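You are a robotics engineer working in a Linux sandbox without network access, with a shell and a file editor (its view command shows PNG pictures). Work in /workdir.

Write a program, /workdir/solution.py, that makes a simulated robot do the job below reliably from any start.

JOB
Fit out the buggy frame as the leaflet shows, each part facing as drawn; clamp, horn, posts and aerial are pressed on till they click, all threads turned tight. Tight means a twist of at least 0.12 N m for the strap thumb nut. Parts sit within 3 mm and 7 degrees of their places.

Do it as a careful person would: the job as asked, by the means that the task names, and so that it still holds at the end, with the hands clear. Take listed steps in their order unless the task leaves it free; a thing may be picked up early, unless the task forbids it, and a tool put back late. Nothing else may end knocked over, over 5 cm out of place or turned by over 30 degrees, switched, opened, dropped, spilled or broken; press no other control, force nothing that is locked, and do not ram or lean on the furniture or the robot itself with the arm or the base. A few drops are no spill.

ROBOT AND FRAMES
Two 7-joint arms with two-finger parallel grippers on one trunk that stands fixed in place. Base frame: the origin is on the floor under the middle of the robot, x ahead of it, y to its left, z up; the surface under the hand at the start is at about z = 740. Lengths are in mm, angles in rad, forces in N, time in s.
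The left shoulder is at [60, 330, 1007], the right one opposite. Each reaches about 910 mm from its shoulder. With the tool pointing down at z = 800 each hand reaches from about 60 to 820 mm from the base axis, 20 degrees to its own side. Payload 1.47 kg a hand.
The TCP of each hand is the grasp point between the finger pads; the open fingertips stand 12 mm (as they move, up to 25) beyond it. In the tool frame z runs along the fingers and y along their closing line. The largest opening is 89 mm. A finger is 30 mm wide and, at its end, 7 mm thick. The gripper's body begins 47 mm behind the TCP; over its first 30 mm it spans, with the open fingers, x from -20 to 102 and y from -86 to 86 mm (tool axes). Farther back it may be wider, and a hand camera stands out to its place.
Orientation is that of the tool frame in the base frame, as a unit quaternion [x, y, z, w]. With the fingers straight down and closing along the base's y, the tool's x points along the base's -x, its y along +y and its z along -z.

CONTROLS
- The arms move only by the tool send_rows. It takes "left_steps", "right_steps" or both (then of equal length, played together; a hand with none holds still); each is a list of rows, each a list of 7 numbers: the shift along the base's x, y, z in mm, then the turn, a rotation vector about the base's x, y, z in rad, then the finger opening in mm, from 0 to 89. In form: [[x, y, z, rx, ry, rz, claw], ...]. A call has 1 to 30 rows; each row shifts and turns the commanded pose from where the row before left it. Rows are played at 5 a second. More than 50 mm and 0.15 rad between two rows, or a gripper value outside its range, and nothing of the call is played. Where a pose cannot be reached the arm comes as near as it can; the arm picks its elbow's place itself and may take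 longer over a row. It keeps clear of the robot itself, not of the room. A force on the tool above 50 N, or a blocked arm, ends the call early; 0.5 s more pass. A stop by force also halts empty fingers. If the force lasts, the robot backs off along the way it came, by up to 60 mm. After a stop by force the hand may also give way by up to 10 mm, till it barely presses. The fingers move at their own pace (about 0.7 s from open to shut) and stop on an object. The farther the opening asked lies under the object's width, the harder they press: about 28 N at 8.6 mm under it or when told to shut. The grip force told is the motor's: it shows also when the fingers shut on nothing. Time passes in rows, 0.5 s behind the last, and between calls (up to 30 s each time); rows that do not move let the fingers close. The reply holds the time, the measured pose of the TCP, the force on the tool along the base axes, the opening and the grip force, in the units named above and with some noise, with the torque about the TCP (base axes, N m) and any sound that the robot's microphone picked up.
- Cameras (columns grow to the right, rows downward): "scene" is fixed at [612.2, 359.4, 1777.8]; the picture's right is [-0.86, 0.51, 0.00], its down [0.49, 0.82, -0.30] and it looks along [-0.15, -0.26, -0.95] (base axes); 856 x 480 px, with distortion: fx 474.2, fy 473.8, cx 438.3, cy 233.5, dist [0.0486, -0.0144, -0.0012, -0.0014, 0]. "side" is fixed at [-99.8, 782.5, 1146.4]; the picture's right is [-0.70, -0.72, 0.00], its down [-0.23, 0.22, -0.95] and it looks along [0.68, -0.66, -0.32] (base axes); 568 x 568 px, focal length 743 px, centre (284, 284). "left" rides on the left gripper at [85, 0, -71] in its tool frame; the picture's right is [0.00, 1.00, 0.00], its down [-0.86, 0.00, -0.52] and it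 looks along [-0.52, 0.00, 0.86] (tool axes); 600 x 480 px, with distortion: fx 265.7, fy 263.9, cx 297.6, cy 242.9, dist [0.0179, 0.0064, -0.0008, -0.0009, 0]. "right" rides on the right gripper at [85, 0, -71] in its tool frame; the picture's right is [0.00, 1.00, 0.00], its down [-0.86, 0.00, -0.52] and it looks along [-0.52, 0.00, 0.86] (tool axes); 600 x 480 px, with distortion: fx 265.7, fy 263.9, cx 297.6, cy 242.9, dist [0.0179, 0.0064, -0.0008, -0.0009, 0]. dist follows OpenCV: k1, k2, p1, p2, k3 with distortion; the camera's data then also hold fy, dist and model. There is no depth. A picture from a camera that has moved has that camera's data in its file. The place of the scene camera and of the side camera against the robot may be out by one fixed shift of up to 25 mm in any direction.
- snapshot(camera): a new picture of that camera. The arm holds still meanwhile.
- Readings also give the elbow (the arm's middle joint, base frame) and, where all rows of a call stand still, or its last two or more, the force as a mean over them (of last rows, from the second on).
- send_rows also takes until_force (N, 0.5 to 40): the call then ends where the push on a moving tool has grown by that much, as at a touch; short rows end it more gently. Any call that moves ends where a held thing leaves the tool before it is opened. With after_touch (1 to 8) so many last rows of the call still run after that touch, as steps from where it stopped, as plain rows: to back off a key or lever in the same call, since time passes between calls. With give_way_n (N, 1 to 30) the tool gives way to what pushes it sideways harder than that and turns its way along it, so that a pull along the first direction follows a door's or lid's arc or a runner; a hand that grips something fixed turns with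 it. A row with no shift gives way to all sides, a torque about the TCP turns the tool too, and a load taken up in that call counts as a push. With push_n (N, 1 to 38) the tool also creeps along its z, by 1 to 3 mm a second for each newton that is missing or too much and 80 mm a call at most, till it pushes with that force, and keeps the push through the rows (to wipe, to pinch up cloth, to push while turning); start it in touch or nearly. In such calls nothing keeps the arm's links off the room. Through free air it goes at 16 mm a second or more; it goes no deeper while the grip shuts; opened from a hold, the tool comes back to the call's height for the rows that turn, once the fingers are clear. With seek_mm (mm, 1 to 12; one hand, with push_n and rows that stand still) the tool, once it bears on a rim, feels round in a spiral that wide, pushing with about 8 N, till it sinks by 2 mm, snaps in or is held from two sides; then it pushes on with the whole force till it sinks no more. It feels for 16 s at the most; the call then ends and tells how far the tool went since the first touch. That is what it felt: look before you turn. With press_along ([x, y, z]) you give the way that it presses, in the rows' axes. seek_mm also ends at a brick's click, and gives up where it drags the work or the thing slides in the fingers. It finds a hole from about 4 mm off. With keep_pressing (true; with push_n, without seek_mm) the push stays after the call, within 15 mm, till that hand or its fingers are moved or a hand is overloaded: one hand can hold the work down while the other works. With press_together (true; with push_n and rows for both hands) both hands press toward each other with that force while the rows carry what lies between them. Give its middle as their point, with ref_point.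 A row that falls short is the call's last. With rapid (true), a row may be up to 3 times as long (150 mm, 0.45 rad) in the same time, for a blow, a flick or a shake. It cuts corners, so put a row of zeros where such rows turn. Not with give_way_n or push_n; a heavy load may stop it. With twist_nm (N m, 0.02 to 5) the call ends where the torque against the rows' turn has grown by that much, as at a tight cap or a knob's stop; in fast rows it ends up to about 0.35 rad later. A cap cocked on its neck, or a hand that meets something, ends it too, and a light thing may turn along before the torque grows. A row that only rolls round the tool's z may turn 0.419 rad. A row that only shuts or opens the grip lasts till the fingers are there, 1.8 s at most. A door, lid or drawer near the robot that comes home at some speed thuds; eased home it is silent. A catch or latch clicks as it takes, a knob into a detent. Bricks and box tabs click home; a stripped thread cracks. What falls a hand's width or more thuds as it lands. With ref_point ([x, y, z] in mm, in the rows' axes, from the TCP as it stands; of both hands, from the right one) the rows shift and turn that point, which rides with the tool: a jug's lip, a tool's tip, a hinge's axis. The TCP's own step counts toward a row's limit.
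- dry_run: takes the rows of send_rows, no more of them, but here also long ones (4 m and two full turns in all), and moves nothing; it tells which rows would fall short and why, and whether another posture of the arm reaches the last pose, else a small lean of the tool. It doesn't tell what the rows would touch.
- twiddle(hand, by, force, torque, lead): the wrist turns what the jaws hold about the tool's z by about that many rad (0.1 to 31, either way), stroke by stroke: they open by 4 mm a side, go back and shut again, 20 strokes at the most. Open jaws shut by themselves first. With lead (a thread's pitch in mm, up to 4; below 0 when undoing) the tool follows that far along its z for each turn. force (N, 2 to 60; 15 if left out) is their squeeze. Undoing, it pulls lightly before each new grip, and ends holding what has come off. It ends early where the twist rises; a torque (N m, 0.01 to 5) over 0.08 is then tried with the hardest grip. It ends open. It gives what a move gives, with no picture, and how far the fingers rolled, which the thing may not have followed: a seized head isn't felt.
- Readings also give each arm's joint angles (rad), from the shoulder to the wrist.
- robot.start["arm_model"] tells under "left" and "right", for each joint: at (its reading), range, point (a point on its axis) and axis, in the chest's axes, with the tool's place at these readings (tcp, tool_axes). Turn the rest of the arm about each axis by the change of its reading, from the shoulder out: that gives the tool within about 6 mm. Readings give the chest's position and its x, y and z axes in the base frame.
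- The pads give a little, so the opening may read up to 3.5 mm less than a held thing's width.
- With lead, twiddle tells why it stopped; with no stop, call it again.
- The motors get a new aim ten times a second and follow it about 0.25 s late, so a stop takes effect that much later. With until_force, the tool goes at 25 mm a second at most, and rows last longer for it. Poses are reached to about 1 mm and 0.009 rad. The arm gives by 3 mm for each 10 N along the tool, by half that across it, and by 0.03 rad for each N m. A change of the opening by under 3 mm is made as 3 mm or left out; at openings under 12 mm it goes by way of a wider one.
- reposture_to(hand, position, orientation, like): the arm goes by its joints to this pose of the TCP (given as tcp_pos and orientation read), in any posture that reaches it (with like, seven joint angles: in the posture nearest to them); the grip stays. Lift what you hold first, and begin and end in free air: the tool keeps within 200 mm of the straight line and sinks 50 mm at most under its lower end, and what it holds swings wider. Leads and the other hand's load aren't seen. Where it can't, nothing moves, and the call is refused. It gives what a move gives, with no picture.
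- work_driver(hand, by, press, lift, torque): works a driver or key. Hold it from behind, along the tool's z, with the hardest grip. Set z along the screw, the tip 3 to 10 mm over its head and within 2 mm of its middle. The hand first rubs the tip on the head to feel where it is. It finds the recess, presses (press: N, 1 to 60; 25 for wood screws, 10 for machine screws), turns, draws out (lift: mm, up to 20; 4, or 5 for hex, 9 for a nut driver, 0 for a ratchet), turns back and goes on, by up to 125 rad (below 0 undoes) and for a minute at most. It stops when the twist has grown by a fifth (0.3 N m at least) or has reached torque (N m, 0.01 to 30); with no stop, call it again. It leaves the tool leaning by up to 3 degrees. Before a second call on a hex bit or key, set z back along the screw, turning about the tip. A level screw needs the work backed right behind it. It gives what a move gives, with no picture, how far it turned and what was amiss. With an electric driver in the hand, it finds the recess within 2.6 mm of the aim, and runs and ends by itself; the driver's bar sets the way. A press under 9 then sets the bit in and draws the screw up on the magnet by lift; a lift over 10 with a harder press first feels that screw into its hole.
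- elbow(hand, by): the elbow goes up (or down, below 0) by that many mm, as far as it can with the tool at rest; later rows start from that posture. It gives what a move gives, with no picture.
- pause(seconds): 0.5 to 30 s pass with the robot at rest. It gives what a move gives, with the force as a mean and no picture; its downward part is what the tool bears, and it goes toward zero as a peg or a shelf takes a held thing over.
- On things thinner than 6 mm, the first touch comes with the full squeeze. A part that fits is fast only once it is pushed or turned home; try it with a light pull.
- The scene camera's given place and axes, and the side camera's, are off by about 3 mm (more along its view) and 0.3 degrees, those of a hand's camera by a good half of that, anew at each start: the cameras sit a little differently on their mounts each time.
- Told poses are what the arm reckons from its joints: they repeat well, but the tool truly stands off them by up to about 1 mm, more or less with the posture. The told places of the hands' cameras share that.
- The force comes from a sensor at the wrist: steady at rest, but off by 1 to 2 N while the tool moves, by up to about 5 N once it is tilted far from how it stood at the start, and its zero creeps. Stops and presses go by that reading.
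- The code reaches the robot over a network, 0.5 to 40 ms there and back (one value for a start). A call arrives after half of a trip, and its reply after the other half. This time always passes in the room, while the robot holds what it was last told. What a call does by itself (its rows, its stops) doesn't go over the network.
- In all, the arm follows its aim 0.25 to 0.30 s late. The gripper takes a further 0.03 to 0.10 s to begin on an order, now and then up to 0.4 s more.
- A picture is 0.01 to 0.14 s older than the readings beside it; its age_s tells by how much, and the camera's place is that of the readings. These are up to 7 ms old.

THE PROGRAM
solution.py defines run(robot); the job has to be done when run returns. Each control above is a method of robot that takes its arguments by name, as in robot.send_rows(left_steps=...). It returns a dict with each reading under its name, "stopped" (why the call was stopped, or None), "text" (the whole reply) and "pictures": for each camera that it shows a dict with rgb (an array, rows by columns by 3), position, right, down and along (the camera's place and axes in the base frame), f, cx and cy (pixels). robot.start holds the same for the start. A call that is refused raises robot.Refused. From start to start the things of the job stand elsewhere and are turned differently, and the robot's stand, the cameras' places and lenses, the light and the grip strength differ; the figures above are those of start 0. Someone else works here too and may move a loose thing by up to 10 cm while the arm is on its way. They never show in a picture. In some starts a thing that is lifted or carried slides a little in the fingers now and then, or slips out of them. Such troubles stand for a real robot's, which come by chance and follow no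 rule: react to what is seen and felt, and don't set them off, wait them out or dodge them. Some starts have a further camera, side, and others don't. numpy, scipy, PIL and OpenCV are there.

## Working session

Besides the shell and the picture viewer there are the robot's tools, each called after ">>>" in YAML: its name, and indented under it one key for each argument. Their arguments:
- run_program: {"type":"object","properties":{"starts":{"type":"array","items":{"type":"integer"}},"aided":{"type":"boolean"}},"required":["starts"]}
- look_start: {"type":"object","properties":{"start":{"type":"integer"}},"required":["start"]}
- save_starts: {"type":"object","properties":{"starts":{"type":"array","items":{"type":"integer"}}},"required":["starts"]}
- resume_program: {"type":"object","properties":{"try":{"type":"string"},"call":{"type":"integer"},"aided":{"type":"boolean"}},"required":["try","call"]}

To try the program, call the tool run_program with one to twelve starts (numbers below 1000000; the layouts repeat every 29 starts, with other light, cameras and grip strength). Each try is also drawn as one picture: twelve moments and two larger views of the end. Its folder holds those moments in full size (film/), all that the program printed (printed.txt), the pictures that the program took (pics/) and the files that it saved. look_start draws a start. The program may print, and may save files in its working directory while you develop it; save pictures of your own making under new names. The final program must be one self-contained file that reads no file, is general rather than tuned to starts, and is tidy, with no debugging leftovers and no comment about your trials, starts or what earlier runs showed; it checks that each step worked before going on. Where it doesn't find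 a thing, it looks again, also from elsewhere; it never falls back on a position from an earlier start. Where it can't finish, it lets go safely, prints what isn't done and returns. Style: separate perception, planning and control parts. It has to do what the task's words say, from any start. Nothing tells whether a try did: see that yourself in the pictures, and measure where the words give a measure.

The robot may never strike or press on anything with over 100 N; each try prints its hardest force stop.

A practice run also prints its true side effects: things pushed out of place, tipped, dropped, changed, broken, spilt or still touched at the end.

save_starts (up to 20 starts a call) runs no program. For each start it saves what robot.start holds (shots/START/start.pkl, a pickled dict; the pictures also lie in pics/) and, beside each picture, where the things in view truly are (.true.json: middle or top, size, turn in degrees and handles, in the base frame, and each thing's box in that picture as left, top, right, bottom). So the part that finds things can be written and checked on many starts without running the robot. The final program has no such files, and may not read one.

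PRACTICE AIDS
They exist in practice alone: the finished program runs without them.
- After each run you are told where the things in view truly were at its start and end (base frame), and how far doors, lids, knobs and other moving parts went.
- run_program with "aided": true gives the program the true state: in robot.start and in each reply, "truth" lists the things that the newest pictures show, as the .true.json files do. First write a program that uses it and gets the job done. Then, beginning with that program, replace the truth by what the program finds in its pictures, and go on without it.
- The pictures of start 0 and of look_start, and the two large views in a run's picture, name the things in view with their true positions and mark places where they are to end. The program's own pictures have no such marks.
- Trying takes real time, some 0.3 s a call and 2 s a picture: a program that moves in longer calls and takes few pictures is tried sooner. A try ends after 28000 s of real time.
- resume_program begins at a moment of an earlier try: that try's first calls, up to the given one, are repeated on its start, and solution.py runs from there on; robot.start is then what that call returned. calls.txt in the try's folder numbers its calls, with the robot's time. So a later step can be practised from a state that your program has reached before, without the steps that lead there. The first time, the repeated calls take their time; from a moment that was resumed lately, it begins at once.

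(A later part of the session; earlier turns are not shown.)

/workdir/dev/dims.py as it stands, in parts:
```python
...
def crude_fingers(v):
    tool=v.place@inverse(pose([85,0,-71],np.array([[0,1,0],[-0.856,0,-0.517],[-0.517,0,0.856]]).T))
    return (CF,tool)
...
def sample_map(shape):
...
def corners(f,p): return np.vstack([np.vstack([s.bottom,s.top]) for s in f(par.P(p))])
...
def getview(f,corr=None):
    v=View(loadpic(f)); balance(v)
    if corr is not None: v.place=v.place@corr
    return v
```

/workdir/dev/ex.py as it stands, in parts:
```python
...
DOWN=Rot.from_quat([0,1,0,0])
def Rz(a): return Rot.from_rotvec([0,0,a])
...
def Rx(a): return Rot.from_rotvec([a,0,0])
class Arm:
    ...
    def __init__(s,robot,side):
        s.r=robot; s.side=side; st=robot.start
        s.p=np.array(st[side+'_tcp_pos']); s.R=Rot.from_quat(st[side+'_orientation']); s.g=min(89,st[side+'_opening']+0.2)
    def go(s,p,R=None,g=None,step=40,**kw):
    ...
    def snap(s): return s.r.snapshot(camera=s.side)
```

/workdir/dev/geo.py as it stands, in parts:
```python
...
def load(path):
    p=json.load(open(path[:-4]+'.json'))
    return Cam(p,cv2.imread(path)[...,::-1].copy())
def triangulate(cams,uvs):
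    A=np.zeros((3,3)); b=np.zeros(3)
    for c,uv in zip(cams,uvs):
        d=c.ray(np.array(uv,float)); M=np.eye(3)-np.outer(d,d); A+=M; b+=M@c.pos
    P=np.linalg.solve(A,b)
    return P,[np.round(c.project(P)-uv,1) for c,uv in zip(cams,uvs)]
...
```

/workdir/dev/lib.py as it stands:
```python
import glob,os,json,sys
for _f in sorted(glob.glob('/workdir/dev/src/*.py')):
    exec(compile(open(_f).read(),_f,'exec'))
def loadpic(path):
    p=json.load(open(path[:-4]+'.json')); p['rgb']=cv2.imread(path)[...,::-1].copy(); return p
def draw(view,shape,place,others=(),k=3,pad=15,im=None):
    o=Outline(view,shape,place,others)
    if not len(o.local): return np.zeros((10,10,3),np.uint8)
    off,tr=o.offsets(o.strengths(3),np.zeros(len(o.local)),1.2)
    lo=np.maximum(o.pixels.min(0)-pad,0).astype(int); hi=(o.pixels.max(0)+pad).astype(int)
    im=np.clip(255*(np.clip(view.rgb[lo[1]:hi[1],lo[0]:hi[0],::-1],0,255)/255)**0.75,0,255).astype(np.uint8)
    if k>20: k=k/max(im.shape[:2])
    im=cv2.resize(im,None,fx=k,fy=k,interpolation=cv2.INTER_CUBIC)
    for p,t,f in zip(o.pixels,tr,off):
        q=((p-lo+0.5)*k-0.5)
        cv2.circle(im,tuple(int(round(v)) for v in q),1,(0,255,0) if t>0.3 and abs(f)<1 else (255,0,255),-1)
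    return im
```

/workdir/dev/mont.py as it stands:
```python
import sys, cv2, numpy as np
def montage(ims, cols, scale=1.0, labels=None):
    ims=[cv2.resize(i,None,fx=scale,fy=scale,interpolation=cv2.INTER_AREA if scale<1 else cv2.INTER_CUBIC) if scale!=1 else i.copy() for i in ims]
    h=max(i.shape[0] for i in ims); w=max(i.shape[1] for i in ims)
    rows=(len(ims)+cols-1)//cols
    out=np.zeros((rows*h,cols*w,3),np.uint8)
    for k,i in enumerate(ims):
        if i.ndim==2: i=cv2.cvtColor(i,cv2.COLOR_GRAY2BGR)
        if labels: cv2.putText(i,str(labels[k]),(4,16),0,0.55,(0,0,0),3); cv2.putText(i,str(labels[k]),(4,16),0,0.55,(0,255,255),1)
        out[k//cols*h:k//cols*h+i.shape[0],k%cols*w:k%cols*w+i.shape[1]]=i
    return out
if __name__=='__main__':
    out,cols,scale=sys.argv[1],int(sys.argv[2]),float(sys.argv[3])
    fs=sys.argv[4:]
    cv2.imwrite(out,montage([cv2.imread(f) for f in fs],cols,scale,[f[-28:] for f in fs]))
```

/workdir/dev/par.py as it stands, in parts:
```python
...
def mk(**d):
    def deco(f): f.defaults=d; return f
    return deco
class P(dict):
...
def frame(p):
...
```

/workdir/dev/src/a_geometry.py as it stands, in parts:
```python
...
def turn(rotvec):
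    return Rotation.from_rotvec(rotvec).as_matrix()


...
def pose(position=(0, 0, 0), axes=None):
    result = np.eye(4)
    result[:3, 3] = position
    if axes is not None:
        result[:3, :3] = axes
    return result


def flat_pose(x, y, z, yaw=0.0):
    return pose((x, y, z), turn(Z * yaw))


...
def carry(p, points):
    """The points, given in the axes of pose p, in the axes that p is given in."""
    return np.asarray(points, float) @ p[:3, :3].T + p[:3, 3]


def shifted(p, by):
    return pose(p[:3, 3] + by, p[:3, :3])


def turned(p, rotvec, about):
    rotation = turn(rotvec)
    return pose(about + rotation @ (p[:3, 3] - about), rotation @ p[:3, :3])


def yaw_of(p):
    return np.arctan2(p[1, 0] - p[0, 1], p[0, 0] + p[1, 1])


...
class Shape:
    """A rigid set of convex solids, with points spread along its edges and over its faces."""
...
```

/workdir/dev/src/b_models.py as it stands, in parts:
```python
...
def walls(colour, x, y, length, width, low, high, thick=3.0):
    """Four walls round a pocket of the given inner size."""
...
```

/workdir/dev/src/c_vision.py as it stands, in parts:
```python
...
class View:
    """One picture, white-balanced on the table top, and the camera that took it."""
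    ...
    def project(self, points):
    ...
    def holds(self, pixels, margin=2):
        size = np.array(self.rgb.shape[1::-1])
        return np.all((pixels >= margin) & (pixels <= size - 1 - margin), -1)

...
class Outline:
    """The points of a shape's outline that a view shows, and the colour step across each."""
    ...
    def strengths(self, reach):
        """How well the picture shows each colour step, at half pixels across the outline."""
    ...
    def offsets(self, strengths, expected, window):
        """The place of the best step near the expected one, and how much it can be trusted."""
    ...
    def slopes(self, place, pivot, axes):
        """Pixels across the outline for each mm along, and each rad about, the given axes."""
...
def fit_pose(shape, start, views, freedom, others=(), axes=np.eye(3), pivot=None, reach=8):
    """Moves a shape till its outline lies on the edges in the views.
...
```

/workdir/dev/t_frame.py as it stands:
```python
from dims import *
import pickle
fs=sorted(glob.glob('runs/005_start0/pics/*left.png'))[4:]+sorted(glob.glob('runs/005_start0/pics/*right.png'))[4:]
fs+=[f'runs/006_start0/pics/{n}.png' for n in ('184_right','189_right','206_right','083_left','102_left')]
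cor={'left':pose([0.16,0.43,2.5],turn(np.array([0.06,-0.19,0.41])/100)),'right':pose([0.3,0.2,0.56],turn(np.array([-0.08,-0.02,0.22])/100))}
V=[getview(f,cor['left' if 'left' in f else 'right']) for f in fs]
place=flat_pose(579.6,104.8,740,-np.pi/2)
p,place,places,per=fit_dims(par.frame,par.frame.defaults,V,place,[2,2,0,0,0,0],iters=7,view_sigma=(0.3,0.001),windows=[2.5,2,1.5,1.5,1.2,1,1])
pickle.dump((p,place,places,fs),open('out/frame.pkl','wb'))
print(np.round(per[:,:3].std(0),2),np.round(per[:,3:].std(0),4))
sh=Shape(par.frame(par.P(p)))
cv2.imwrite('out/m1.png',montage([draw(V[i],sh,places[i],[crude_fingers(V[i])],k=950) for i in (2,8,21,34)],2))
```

View /workdir/out/m1.png

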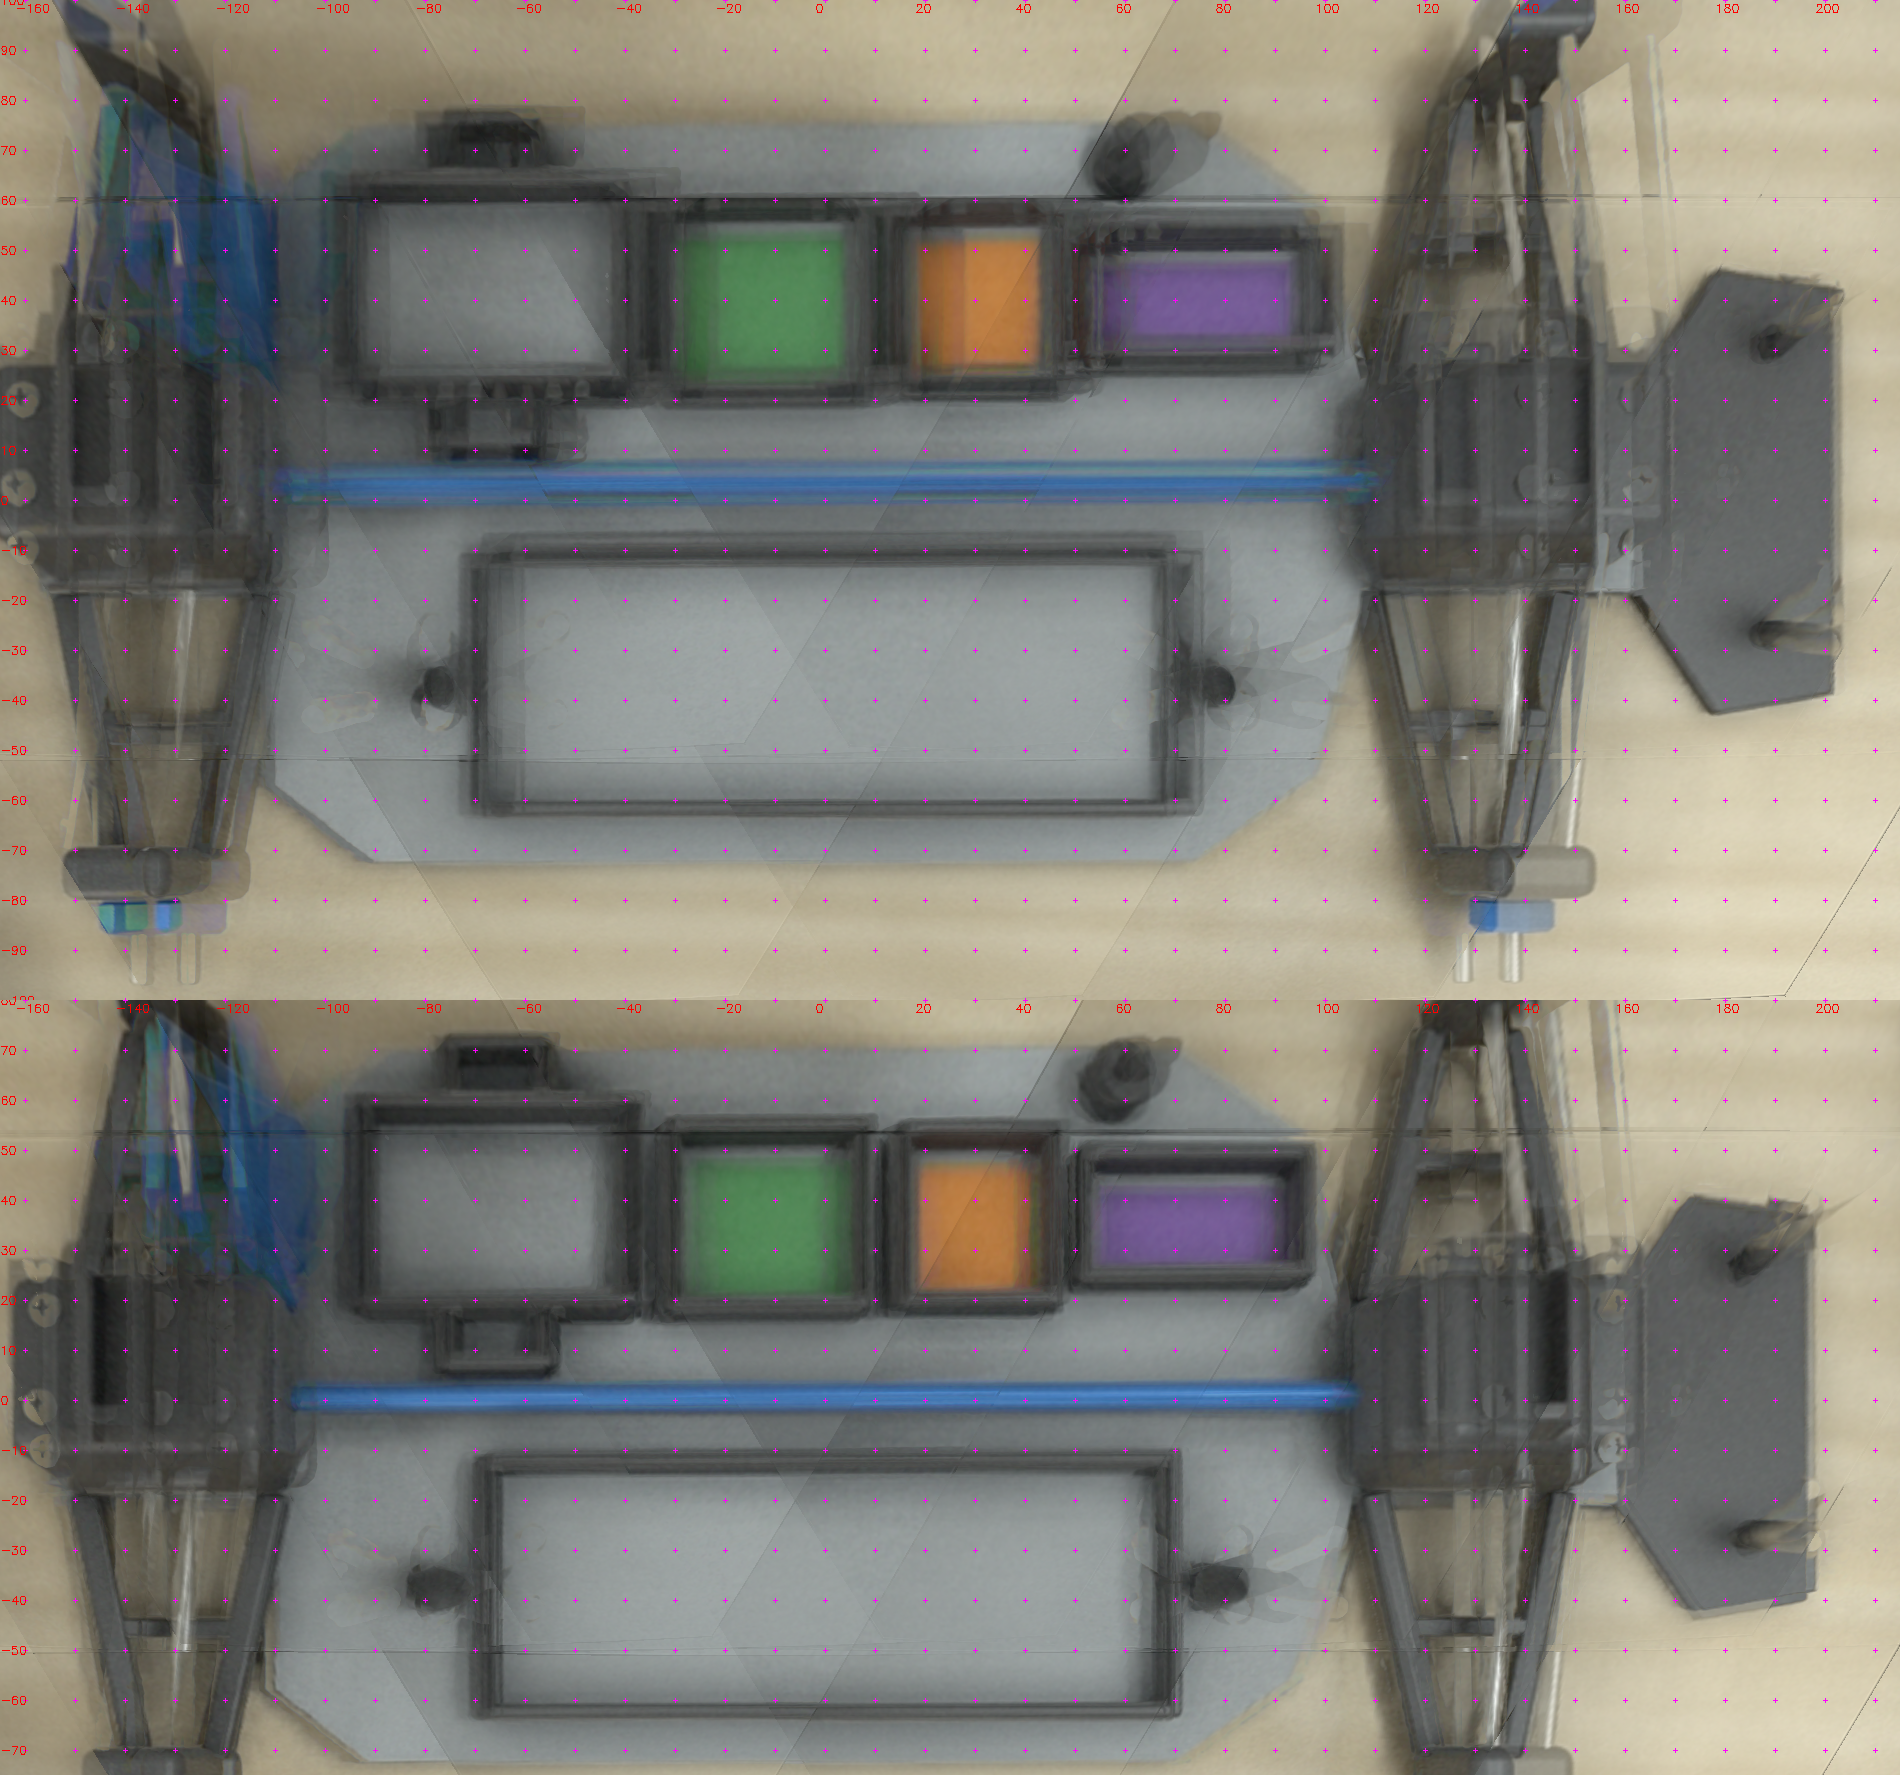

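```bash
cd /workdir
time python3 dev/t_frame.py
```

```text
frame pos [580.2  105.08 740.  ] yaw -90.0 med 0.18 zp=5.00 xr=-110.60 xr2=-91.11 yr=57.94 W=72.81 xf1=72.26 xf2=95.91 yf2=56.04 xf3=107.41? yf3=17.52? mx=-66.07 my=37.12 ml=51.43 mw=39.96 mh=12.81 th=2.61 ex=-11.77 ey=36.32 el=35.49 ew=33.51 eh=11.01 rx=30.37 ry=36.30 rl=27.47 rw=31.46 rh=11.09 sx=73.52 sy=36.30 sl=41.51 sw=21.46 sh=11.13 px=0.26 py=-37.90 pl=133.85 pw=47.57 ph=12.16 cx=-65.90 cy=27.16 cl=17.69 cw=9.95 ch=12.16 ct=2.27 gl=14.86 gw=13.82 ol=10.92 ow=12.77 ul=17.87 uw=7.73 shz=10.30 shr=2.20 tx=78.41 tx2=-77.73 ty=-37.96 tr=4.39 th1=28.58 tr2=2.54 th2=40.53 bx=186.58 by=29.01 br=2.16 bh=36.96? fz=4.76 f0=161.00 f0y=20.65? f1=176.83 f1y=43.83 f2=200.44 f2y=39.90 ax=58.51 ay=63.14 ar=6.39 ah=13.00 ar2=2.09 ah2=19.50 AX=128.67 gx=22.00 gy=19.05 gh=30.85 scx=15.08 scy=12.06 scr=2.42 sch=32.93 kl=7.10? kw=31.35? kh=39.25 kt=2.50? mpx=-107.57 mpt=3.84 mpy0=19.26 mpy1=56.11 mph=41.67
[0.28 0.69 1.15] [0.0006 0.0007 0.0008]
real	0m15.102s
user	0m25.879s
sys	0m0.359s
```

View /workdir/out/m1.png

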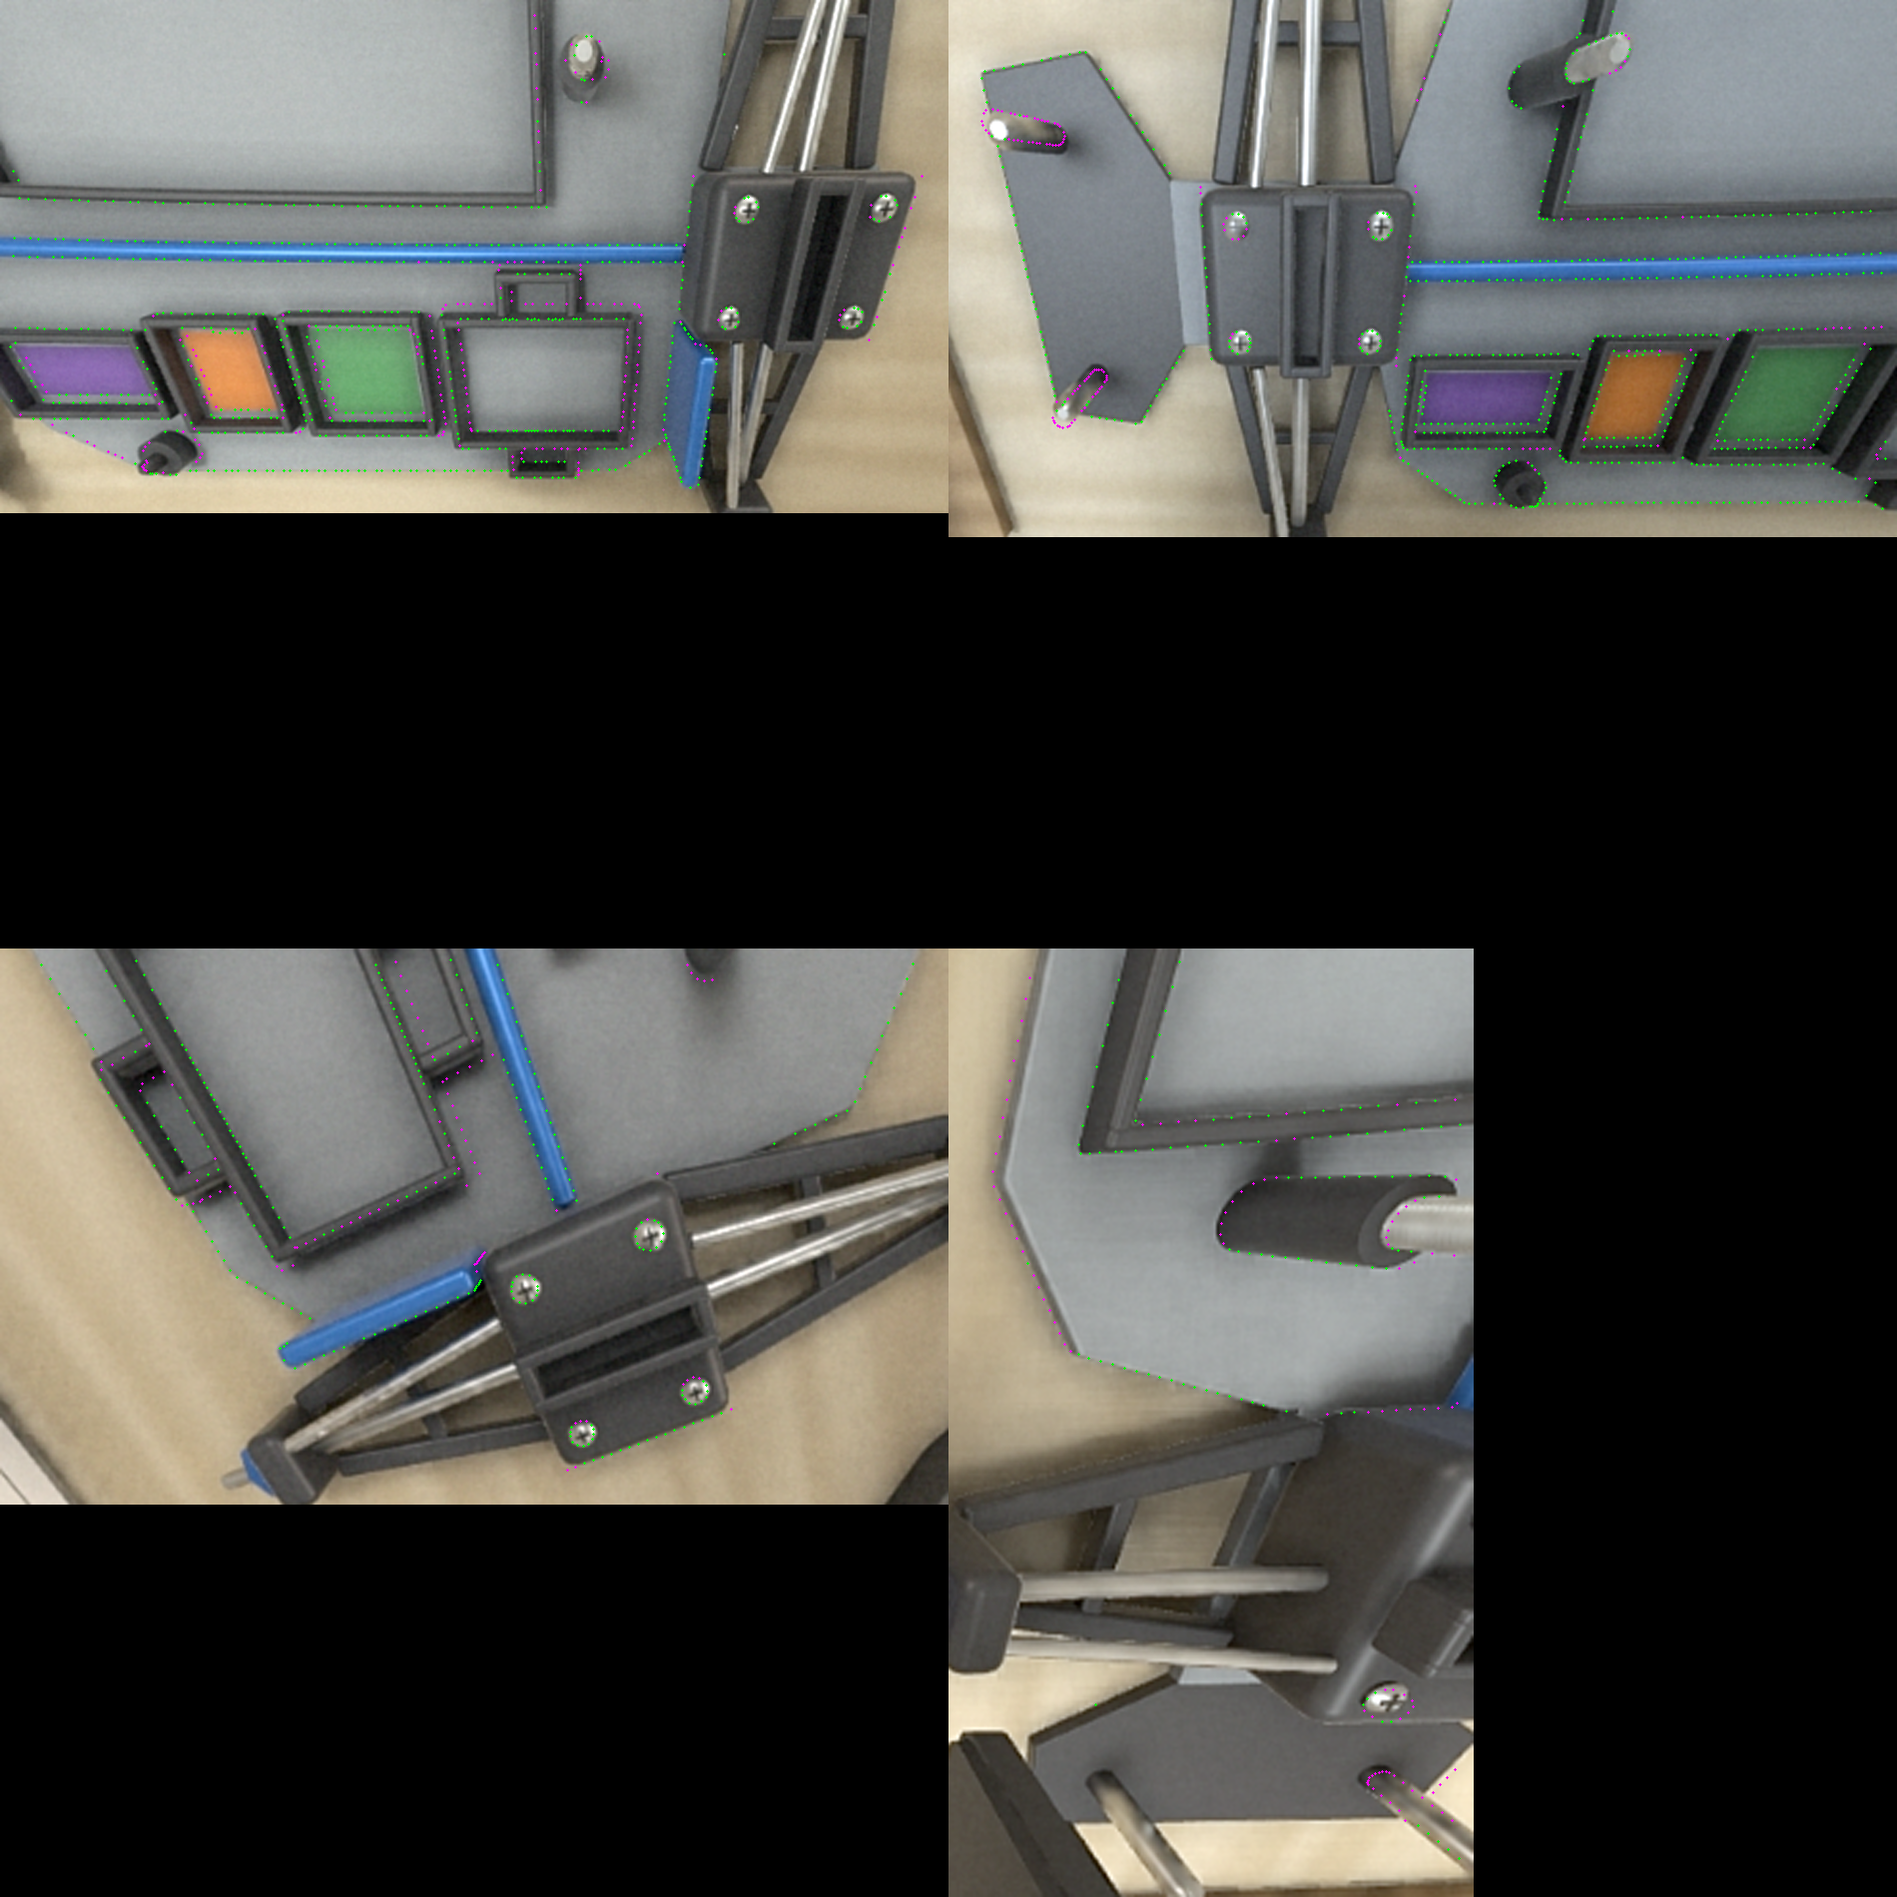

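```bash
cd /workdir; cat >> dev/par.py <<'EOF'
frame.defaults.update(zp=4,xr=-110.6,xr2=-91,yr=58,W=73,xf1=72,xf2=96,yf2=56,xf3=107,mx=-66,my=38.3,ml=51.5,mw=37.5,mh=12,th=2.5,ex=-12,el=35.5,ew=33.5,eh=10,rl=27.5,rw=31.5,rh=10,sx=73.3,sl=41.5,sw=21.5,sh=10,pl=133.5,pw=47.5,ph=11,cx=-66,cy=26.5,cl=17.5,cw=8.5,ch=11,ct=2.3,shz=9.3,shr=2.2,tx=78,tx2=-78,th1=27.5,tr2=2.5,th2=39.5,bx=186.5,by=28,br=2.5,bh=35,fz=4,f0=161,f1=177,f1y=44,f2=200.4,f2y=40,ax=58.3,ar=6.4,ah=12,ar2=2.1,ah2=19,gx=22,gy=19,gh=30,scr=2.4,sch=32,kh=38.5,mpx=-107.7,mpy0=19.3,mph=40.5)
@mk(a=55,b=95,h=8,x0=-30,x1=30,sy=60,sx=28,kl=7,kw=31.5,kh=16,kt=2.5)
def rack(p): return [box('board',-p.a,p.a,-p.b,p.b,0,p.h)]+walls('board',p.sx,p.sy,p.kl,p.kw,p.h,p.kh,p.kt)+walls('board',-p.sx,p.sy,p.kl,p.kw,p.h,p.kh,p.kt)
EOF
cat > dev/joint.py <<'EOF'
from dims import *
import pickle
class Obj:
    def __init__(s,f,place,views,free=(3,3,0,0,0,0.05),fixed=(),others=()):
        s.f=f; s.p=dict(f.defaults); s.p0=dict(s.p); s.place=place; s.views=views; s.free=np.maximum(free,1e-5); s.keys=[k for k in s.p if k not in fixed]; s.tot=np.zeros(6); s.others=others
def joint(objs,files,he,windows,vs=(0.35,0.0008),prior=1.5):
    V=[getview(f) for f in files]; told=[v.place.copy() for v in V]; side=[0 if 'left' in f else 1 for f in files]
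    he=[np.array(h,float) for h in he]; per=np.zeros((len(V),6))
    def setv():
        for v,t,s,q in zip(V,told,side,per): v.place=t@pose(he[s][:3]+q[:3],turn(he[s][3:]+q[3:]))
    for win in windows:
        setv(); N=12+6*len(V)
        for o in objs: o.at=N; N+=len(o.keys)+6; o.shape=Shape(o.f(par.P(o.p)),1.5)
        H=np.zeros((N,N)); g=np.zeros(N); sig=np.ones(N); cur=np.zeros(N)
        sig[:12]=np.tile([2]*3+[0.004]*3,2); cur[:12]=np.hstack(he); sig[12:12+6*len(V)]=np.tile([vs[0]]*3+[vs[1]]*3,len(V)); cur[12:12+6*len(V)]=per.ravel()
        for o in objs:
            M=sample_map(o.shape); a,b,t=M[:,0].astype(int),M[:,1].astype(int),M[:,2:]
            c0=corners(o.f,o.p); D=np.stack([(corners(o.f,{**o.p,k:o.p[k]+0.01})-c0)*100 for k in o.keys],-1)
            D=D[a]*(1-t[...,None])+D[b]*t[...,None]; n=len(o.keys); o.about=carry(o.place,o.shape.middle); o.res=[]
            sig[o.at:o.at+n+6]=np.r_[[prior]*n,o.free]; cur[o.at:o.at+n+6]=np.r_[[o.p[k]-o.p0[k] for k in o.keys],o.tot]
            for i in o.views:
                v=V[i]; l=Outline(v,o.shape,o.place,[crude_fingers(v)]+[(q.shape,q.place) for q in objs if q is not o],most=2000)
                if len(l.local)<5: continue
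                off,tr=l.offsets(l.strengths(7),np.zeros(len(l.local)),win)
                J=l.slopes(o.place,o.about,np.eye(3)); Jp=np.einsum('nc,nck->nk',J[:,:3]@o.place[:3,:3],D[l.chosen])
                Jc=-l.slopes(o.place,v.eye,v.place[:3,:3])
                w=tr/(1+(off/(0.7*win))**2)**2*4/(1+len(off)/150); o.res.append(off[tr>0.3])
                A=np.hstack([Jc,Jc,Jp,J]); idx=np.r_[6*side[i]:6*side[i]+6,12+6*i:18+6*i,o.at:o.at+n+6]
                H[np.ix_(idx,idx)]+=A.T@(A*w[:,None]); g[idx]+=A.T@(w*off)
        H+=np.diag(sig**-2.); x=np.linalg.solve(H,g-cur/sig**2); sd=np.sqrt(np.diag(np.linalg.inv(H)))
        he=[he[0]+x[:6],he[1]+x[6:12]]; per+=x[12:12+6*len(V)].reshape(-1,6)
        for o in objs:
            n=len(o.keys); d=x[o.at:o.at+n+6]; o.sd=sd[o.at:o.at+n]
            for k,e in zip(o.keys,d): o.p[k]+=e
            o.tot+=d[n:]; o.place=shifted(turned(o.place,d[n+3:],o.about),d[n:n+3])
    setv()
    print('he',np.round(he,4),'sd',np.round(sd[:12],4),'per',np.round(per.std(0),4))
    for o in objs:
        o.shape=Shape(o.f(par.P(o.p)),1.5)
        print(o.f.__name__,'mid',np.round(carry(o.place,o.shape.middle),1),'yaw',round(np.degrees(yaw_of(o.place)),2),'med',np.round(np.median(abs(np.hstack(o.res))),2),' '.join(f'{k}={o.p[k]:.2f}'+('?' if s>0.4 else '') for k,s in zip(o.keys,o.sd)))
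    return V,he
if __name__=='__main__':
    np.set_printoptions(suppress=True,linewidth=200)
    files=sorted(glob.glob('runs/005_start0/pics/*left.png'))[4:]+sorted(glob.glob('runs/005_start0/pics/*right.png'))[4:]+sorted(glob.glob('runs/006_start0/pics/*.png'))[4:84]
    told=[View(loadpic(f)) for f in files]
    def near(c,d):
        c=np.array(c,float); return [i for i,v in enumerate(told) if np.linalg.norm(v.eye-c)<d and v.holds(v.project(c[None]),-60)[0] and v.project(c)[1]<400]
    def at(f,c,yaw,d=230,**kw):
        sh=Shape(f(par.P(f.defaults))); pl=flat_pose(0,0,0,np.radians(yaw)); pl[:3,3]=np.array(c)-pl[:3,:3]@sh.middle; pl[2,3]=kw.pop('z',740)
        return Obj(f,pl,near(c,d),**kw)
    O=[Obj(par.frame,flat_pose(580,105,740,-np.pi/2),near([580,105,750],330),(2,2,0,0,0,0),fixed=('AX0',)),
       at(par.motor,[557,420,758],94),at(par.esc,[462,416,751],44),at(par.receiver,[356,371,749],-46),at(par.servo,[397,-137,762],-110),at(par.pack,[393,224,751],168),
       at(par.strap,[453,13,749],-92),at(par.buffer,[470,301,749],-86,fixed=('x0',)),at(par.brace,[355,111,748],163),at(par.nut,[361,15,746],0,free=(2,2,0,0,0,0)),
       at(par.red,[636,-145,767],-87,z=748),at(par.blue,[639,-201,774],-87,z=748),at(par.post,[524,-149,778],0,z=748,free=(2,2,0,0,0,0)),at(par.post,[527,-209,778],0,z=748,free=(2,2,0,0,0,0))]
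    def lying(f,c,up,xdir,free):
        sh=Shape(f(par.P(f.defaults))); z=np.array(up,float); x=np.array(xdir,float); R=np.array([x,np.cross(z,x),z]).T
        return Obj(f,pose(np.array(c)-R@sh.middle,R),near(c,230),free)
    a=np.radians(102); O.append(lying(par.clamp,[740,376,748],[-np.sin(a),np.cos(a),0],[0,0,1],(3,3,0.3,0,0,0.1)))
    a=np.radians(14); h=lying(par.horn,[397,-30,746],[np.cos(a),np.sin(a),0],[0,0,1],(3,3,1,0.2,0.2,0.2)); O.append(h)
    v=[t for t in told if True]
    from geo import load,triangulate
    cs=[load(f'runs/006_start0/pics/{n}_right.png') for n in (203,210)]
    def cpx(c,P,rad,u,v):
        d=np.array(P)-c.pos; d/=np.linalg.norm(d); r=-c.R[0]-d*(-c.R[0]@d); r/=np.linalg.norm(r); dn=np.cross(d,r); return c.project(np.array(P)+r*(u-150)*rad/150+dn*(v-150)*rad/150)
    top=triangulate(cs,[cpx(cs[0],[576,-200,805],65,167,59),cpx(cs[1],[576,-200,805],65,163,59)]); print('aerial top',top)
    O.append(at(par.aerial,[top[0][0],top[0][1],798],0,z=748,free=(2,2,0,0,0,0)))
    for o in O[1:]:
        sh=Shape(o.f(par.P(o.p))); vs=[getview(files[i]) for i in o.views[:8]]
        if o.f in (par.horn,par.clamp,par.aerial):
            o.place=fit_pose(sh,o.place,vs,o.free,[[crude_fingers(v)] for v in vs],reach=12).place
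    V,he=joint(O,files,[[0.16,0.43,2.5,0.0006,-0.0019,0.0041],[0.3,0.2,0.56,-0.0008,-0.0002,0.0022]],[3,2.5,2,1.5,1.5,1.2,1,1])
    pickle.dump(([(o.f.__name__,o.p,o.place) for o in O],files,[v.place for v in V],he),open('out/joint.pkl','wb'))
    ims=[]
    for o in O[1:]:
        vs=sorted(o.views,key=lambda i:np.linalg.norm(V[i].eye-o.about))
        for i in (vs[1],vs[min(3,len(vs)-1)]): ims.append(cv2.resize(draw(V[i],o.shape,o.place,[crude_fingers(V[i])]+[(q.shape,q.place) for q in O if q is not o],k=250,pad=8),None,fx=1,fy=1))
    cv2.imwrite('out/m1.png',montage(ims,8))
EOF
time python3 dev/joint.py
```

```text
aerial top (array([ 573.9329099 , -206.26445963,  843.95412245]), [array([ 0. , -0.2]), array([-0. ,  0.2])])
he [[ 0.2011 -0.6365  4.7724  0.0014 -0.0005  0.0039]
 [ 0.2549  0.5808  0.6029 -0.0011 -0.0011  0.0022]] sd [0.0543 0.0558 0.0543 0.0002 0.0002 0.0002 0.0724 0.0698 0.0698 0.0002 0.0003 0.0002] per [0.3217 0.3571 0.4424 0.0004 0.0005 0.0005]
frame mid [580.4  81.1 760.1] yaw -90.0 med 0.18 zp=3.66 xr=-110.46 xr2=-90.63 yr=57.75 W=72.70 xf1=72.19 xf2=95.80 yf2=56.00 xf3=107.23? yf3=18.07? mx=-65.79 my=38.34 ml=51.52 mw=37.27 mh=11.56 th=2.59 ex=-11.57 ey=36.22 el=35.41 ew=33.47 eh=9.73 rx=30.50 ry=36.19 rl=27.43 rw=31.42 rh=9.78 sx=73.55 sy=36.20 sl=41.47 sw=21.43 sh=9.81 px=0.43 py=-37.85 pl=133.62 pw=47.47 ph=10.91 cx=-65.90 cy=26.00 cl=17.05 cw=9.33 ch=10.30 ct=2.73 gl=14.84 gw=13.80 ol=10.88 ow=12.75 ul=17.85 uw=7.72 shz=8.76 shr=2.18 tx=78.52 tx2=-77.10 ty=-37.95 tr=4.35 th1=27.24 tr2=2.51 th2=39.18 bx=186.84 by=28.01 br=1.04 bh=35.00? fz=3.13 f0=160.62? f0y=20.29? f1=176.51 f1y=43.90 f2=200.45 f2y=39.95 ax=58.59 ay=62.99 ar=6.38 ah=11.63 ar2=2.06 ah2=18.16 AX=128.59 gx=22.04 gy=19.11 gh=29.11 scx=15.16 scy=12.10 scr=2.32 sch=31.34 kl=6.02? kw=32.39?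 kh=37.87 kt=2.30? mpx=-107.38 mpt=3.63 mpy0=19.28 mpy1=56.12 mph=40.18
motor mid [557.3 418.9 757.7] yaw 93.41 med 0.23 r=17.87 x0=-24.14? x1=15.96? x2=24.03? pr=5.84 p0=-36.88? p1=-30.26? z=17.68
esc mid [463.3 415.1 751.4] yaw 43.51 med 0.37 a=16.66 b=15.72 h=16.51 fa=13.93 fp=4.06 ft=0.38 H=22.87
receiver mid [356.7 370.1 748.9] yaw -46.26 med 0.16 a=12.41 b=14.66 h=17.66 sp=5.00 sw=1.45 y0=5.97 y1=12.89
servo mid [ 397.3 -137.1  760.9] yaw -109.82 med 0.2 a=19.52 b=9.73 h=25.57 H=35.02 x=9.91 dr=6.36 dh=37.74 r=2.70 t=41.84
pack mid [393.6 223.6 751.4] yaw 168.06 med 0.17 a=59.72 A=65.65 b=22.56 h=22.67 la=49.78 lb=14.87
strap mid [453.4  13.3 748.6] yaw -91.83 med 0.1 a=87.84 b=8.91 c=4.01 h=5.28 ha=25.51 hb=3.57 H=17.10 x=77.95 r=3.03
buffer mid [470.3 300.4 748.7] yaw -86.59 med 0.09 W=61.78 x1=-7.09 x2=8.88 y2=44.92 x3=15.83? y3=31.76? x4=18.98 y4=25.61 x5=22.84 y5=8.04 h=17.34 y=27.93 r=3.52
brace mid [355.7 110.9 747.6] yaw 163.14 med 0.11 a=11.90 b=44.76 c=4.97 h=4.31 ha=3.51 hb=13.37 H=15.19 y=27.91 r=3.55
nut mid [361.3  15.1 745.6] yaw 0.0 med 0.25 r=10.94 z0=2.94 h=11.17 cr=6.96 hr=2.76
red mid [ 636.3 -145.5  766.8] yaw -87.15 med 0.08 t=2.45 a=15.10 b=15.11? z0=11.59? W=42.00 z1=26.58 c=2.55 H=37.60
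blue mid [ 638.9 -201.4  773.8] yaw -87.23 med 0.13 t=2.39 a=14.64 b=14.68? z0=11.22? W=41.75 z1=40.64 c=2.79 H=51.64
post mid [ 524.3 -149.1  777.7] yaw -0.0 med 0.08 r=6.92 h=16.60 h2=19.90 r2=3.45 h3=55.28 r3=2.01 H=59.43
post mid [ 527.3 -208.9  777.7] yaw -0.0 med 0.08 r=6.89 h=16.60 h2=19.97 r2=3.45 h3=55.25 r3=2.11 H=59.39
clamp mid [733.2 380.6 748. ] yaw 11.86 med 0.19 a=6.76 b=29.65? i=23.00? h=38.79? H=46.74?
horn mid [397.6 -30.2 745.2] yaw -173.92 med 0.22 r=6.72 h=12.26 w=2.96 L=24.56 z0=7.74 z1=11.88 sr=2.17 sh=13.80 by=20.80 br=0.90 bh=15.78 hr=3.56
aerial mid [ 575.2 -206.5  796.4] yaw -0.0 med 0.21 r=6.18 h=17.00 h2=21.12 r2=1.49 h3=89.64 r3=2.41 H=96.74
real	0m30.095s
user	0m42.892s
sys	0m1.107s
```

View /workdir/out/m1.png

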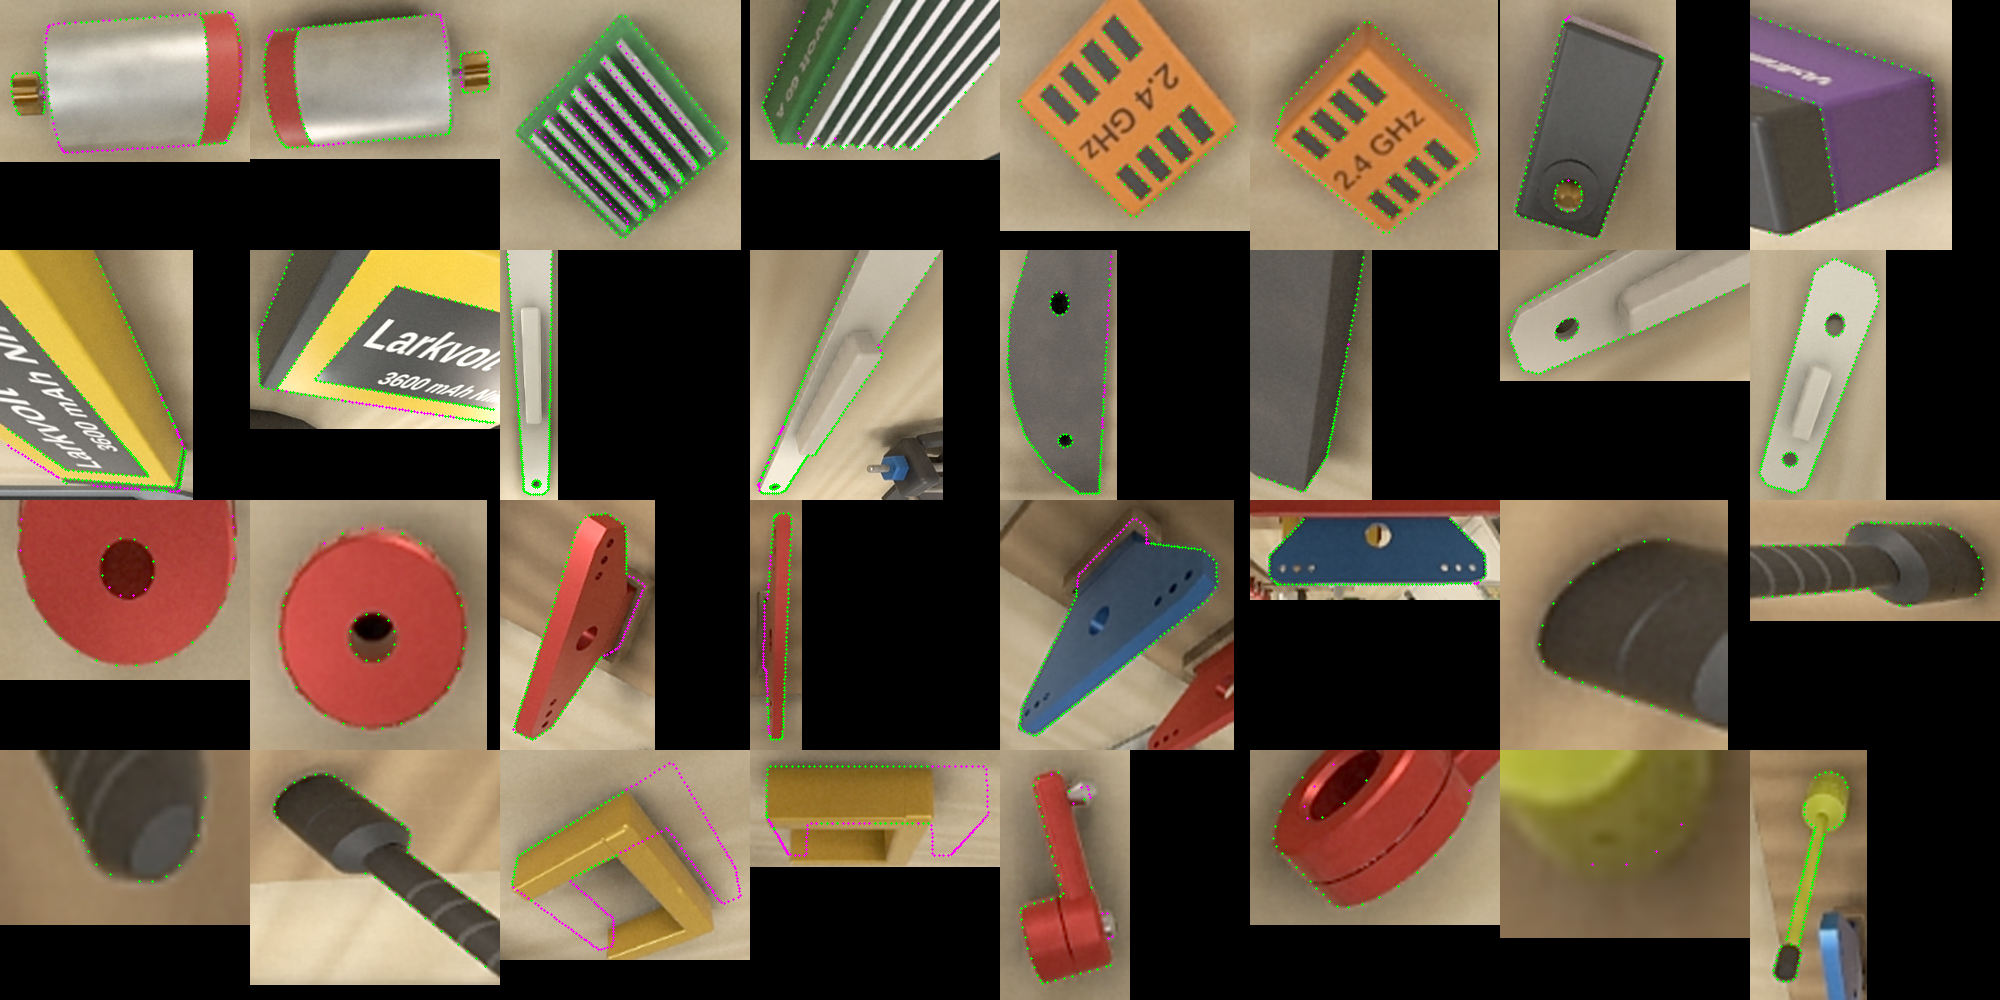

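```bash
cd /workdir
cat > solution.py <<'EOF'
import sys; sys.path.insert(0,'/workdir/dev')
from ex import *
import pickle
LOG=[]
def run(robot):
    L=Arm(robot,'left'); Rr=Arm(robot,'right')
    def go(A,*a,**k):
        p0,R0=A.p.copy(),A.R; r=A.go(*a,**k); LOG.append((A.side,p0,R0.as_matrix(),A.p.copy(),A.R.as_matrix(),r[A.side+'_joint angles'],r[A.side+'_tcp_pos'],r[A.side+'_orientation'],r['clock'])); return r
    # fingers against the plain table
    go(Rr,[450,-400,1050]); go(L,[570,318,860])
    go(L,[600,340,800],Rz(2.2)*DOWN)
    for g in [89,60,30,10,0]:
        go(L,L.p,None,g); r=go(L,L.p); L.snap(); print(r['left_opening'])
    go(L,[450,300,950],DOWN,89)
    go(Rr,[400,-250,850]); go(Rr,[370,-260,790],Rz(-2.5)*DOWN)
    for g in [89,60,30,10,0]:
        go(Rr,Rr.p,None,g); r=go(Rr,Rr.p); Rr.snap(); print(r['right_opening'])
    go(Rr,[450,-300,950],DOWN,89)
    # the left hand seen by the right
    R=Rx(1.0)*Rz(-np.pi/2)*DOWN
    go(Rr,np.array([450,-130,1040])-R.apply([85,0,-71]),R)
    for yaw,g in [(0,89),(np.pi/2,89),(np.pi/2,45),(np.pi/2,0),(np.pi*0.99,89)]:
        go(L,[450,120,950],Rz(yaw)*DOWN,g); r=go(L,L.p); r2=Rr.snap(); print(r['left_tcp_pos'],r['left_orientation'],r['left_joint angles'])
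    go(L,[450,200,950],Rz(1.5)*DOWN,89)
    go(Rr,[450,-400,1050],DOWN)
    rng=np.random.default_rng(0)
    yaw=1.5
    for k in range(14):
        yaw=np.clip(yaw+rng.uniform(-2,2),0.2,5)
        go(L,[rng.uniform(300,620),rng.uniform(0,400),rng.uniform(900,960)],Rot.from_rotvec([rng.uniform(-.4,.4),rng.uniform(-.5,.3),0])*Rz(yaw)*DOWN)
    q=[0.3,-0.2,0.1,1.9,0.1,1.2,0.5]
    r=robot.reposture_to(hand='left',position=[450,250,950],orientation=[0,1,0,0],like=[-0.4,0,0,2,0,1.2,2.6]); print(r['text'])
    pickle.dump((robot.start['arm_model'],robot.start['left_joint angles'],robot.start['right_joint angles'],LOG),open('log.pkl','wb'))
EOF
```

```text
(no output)
```

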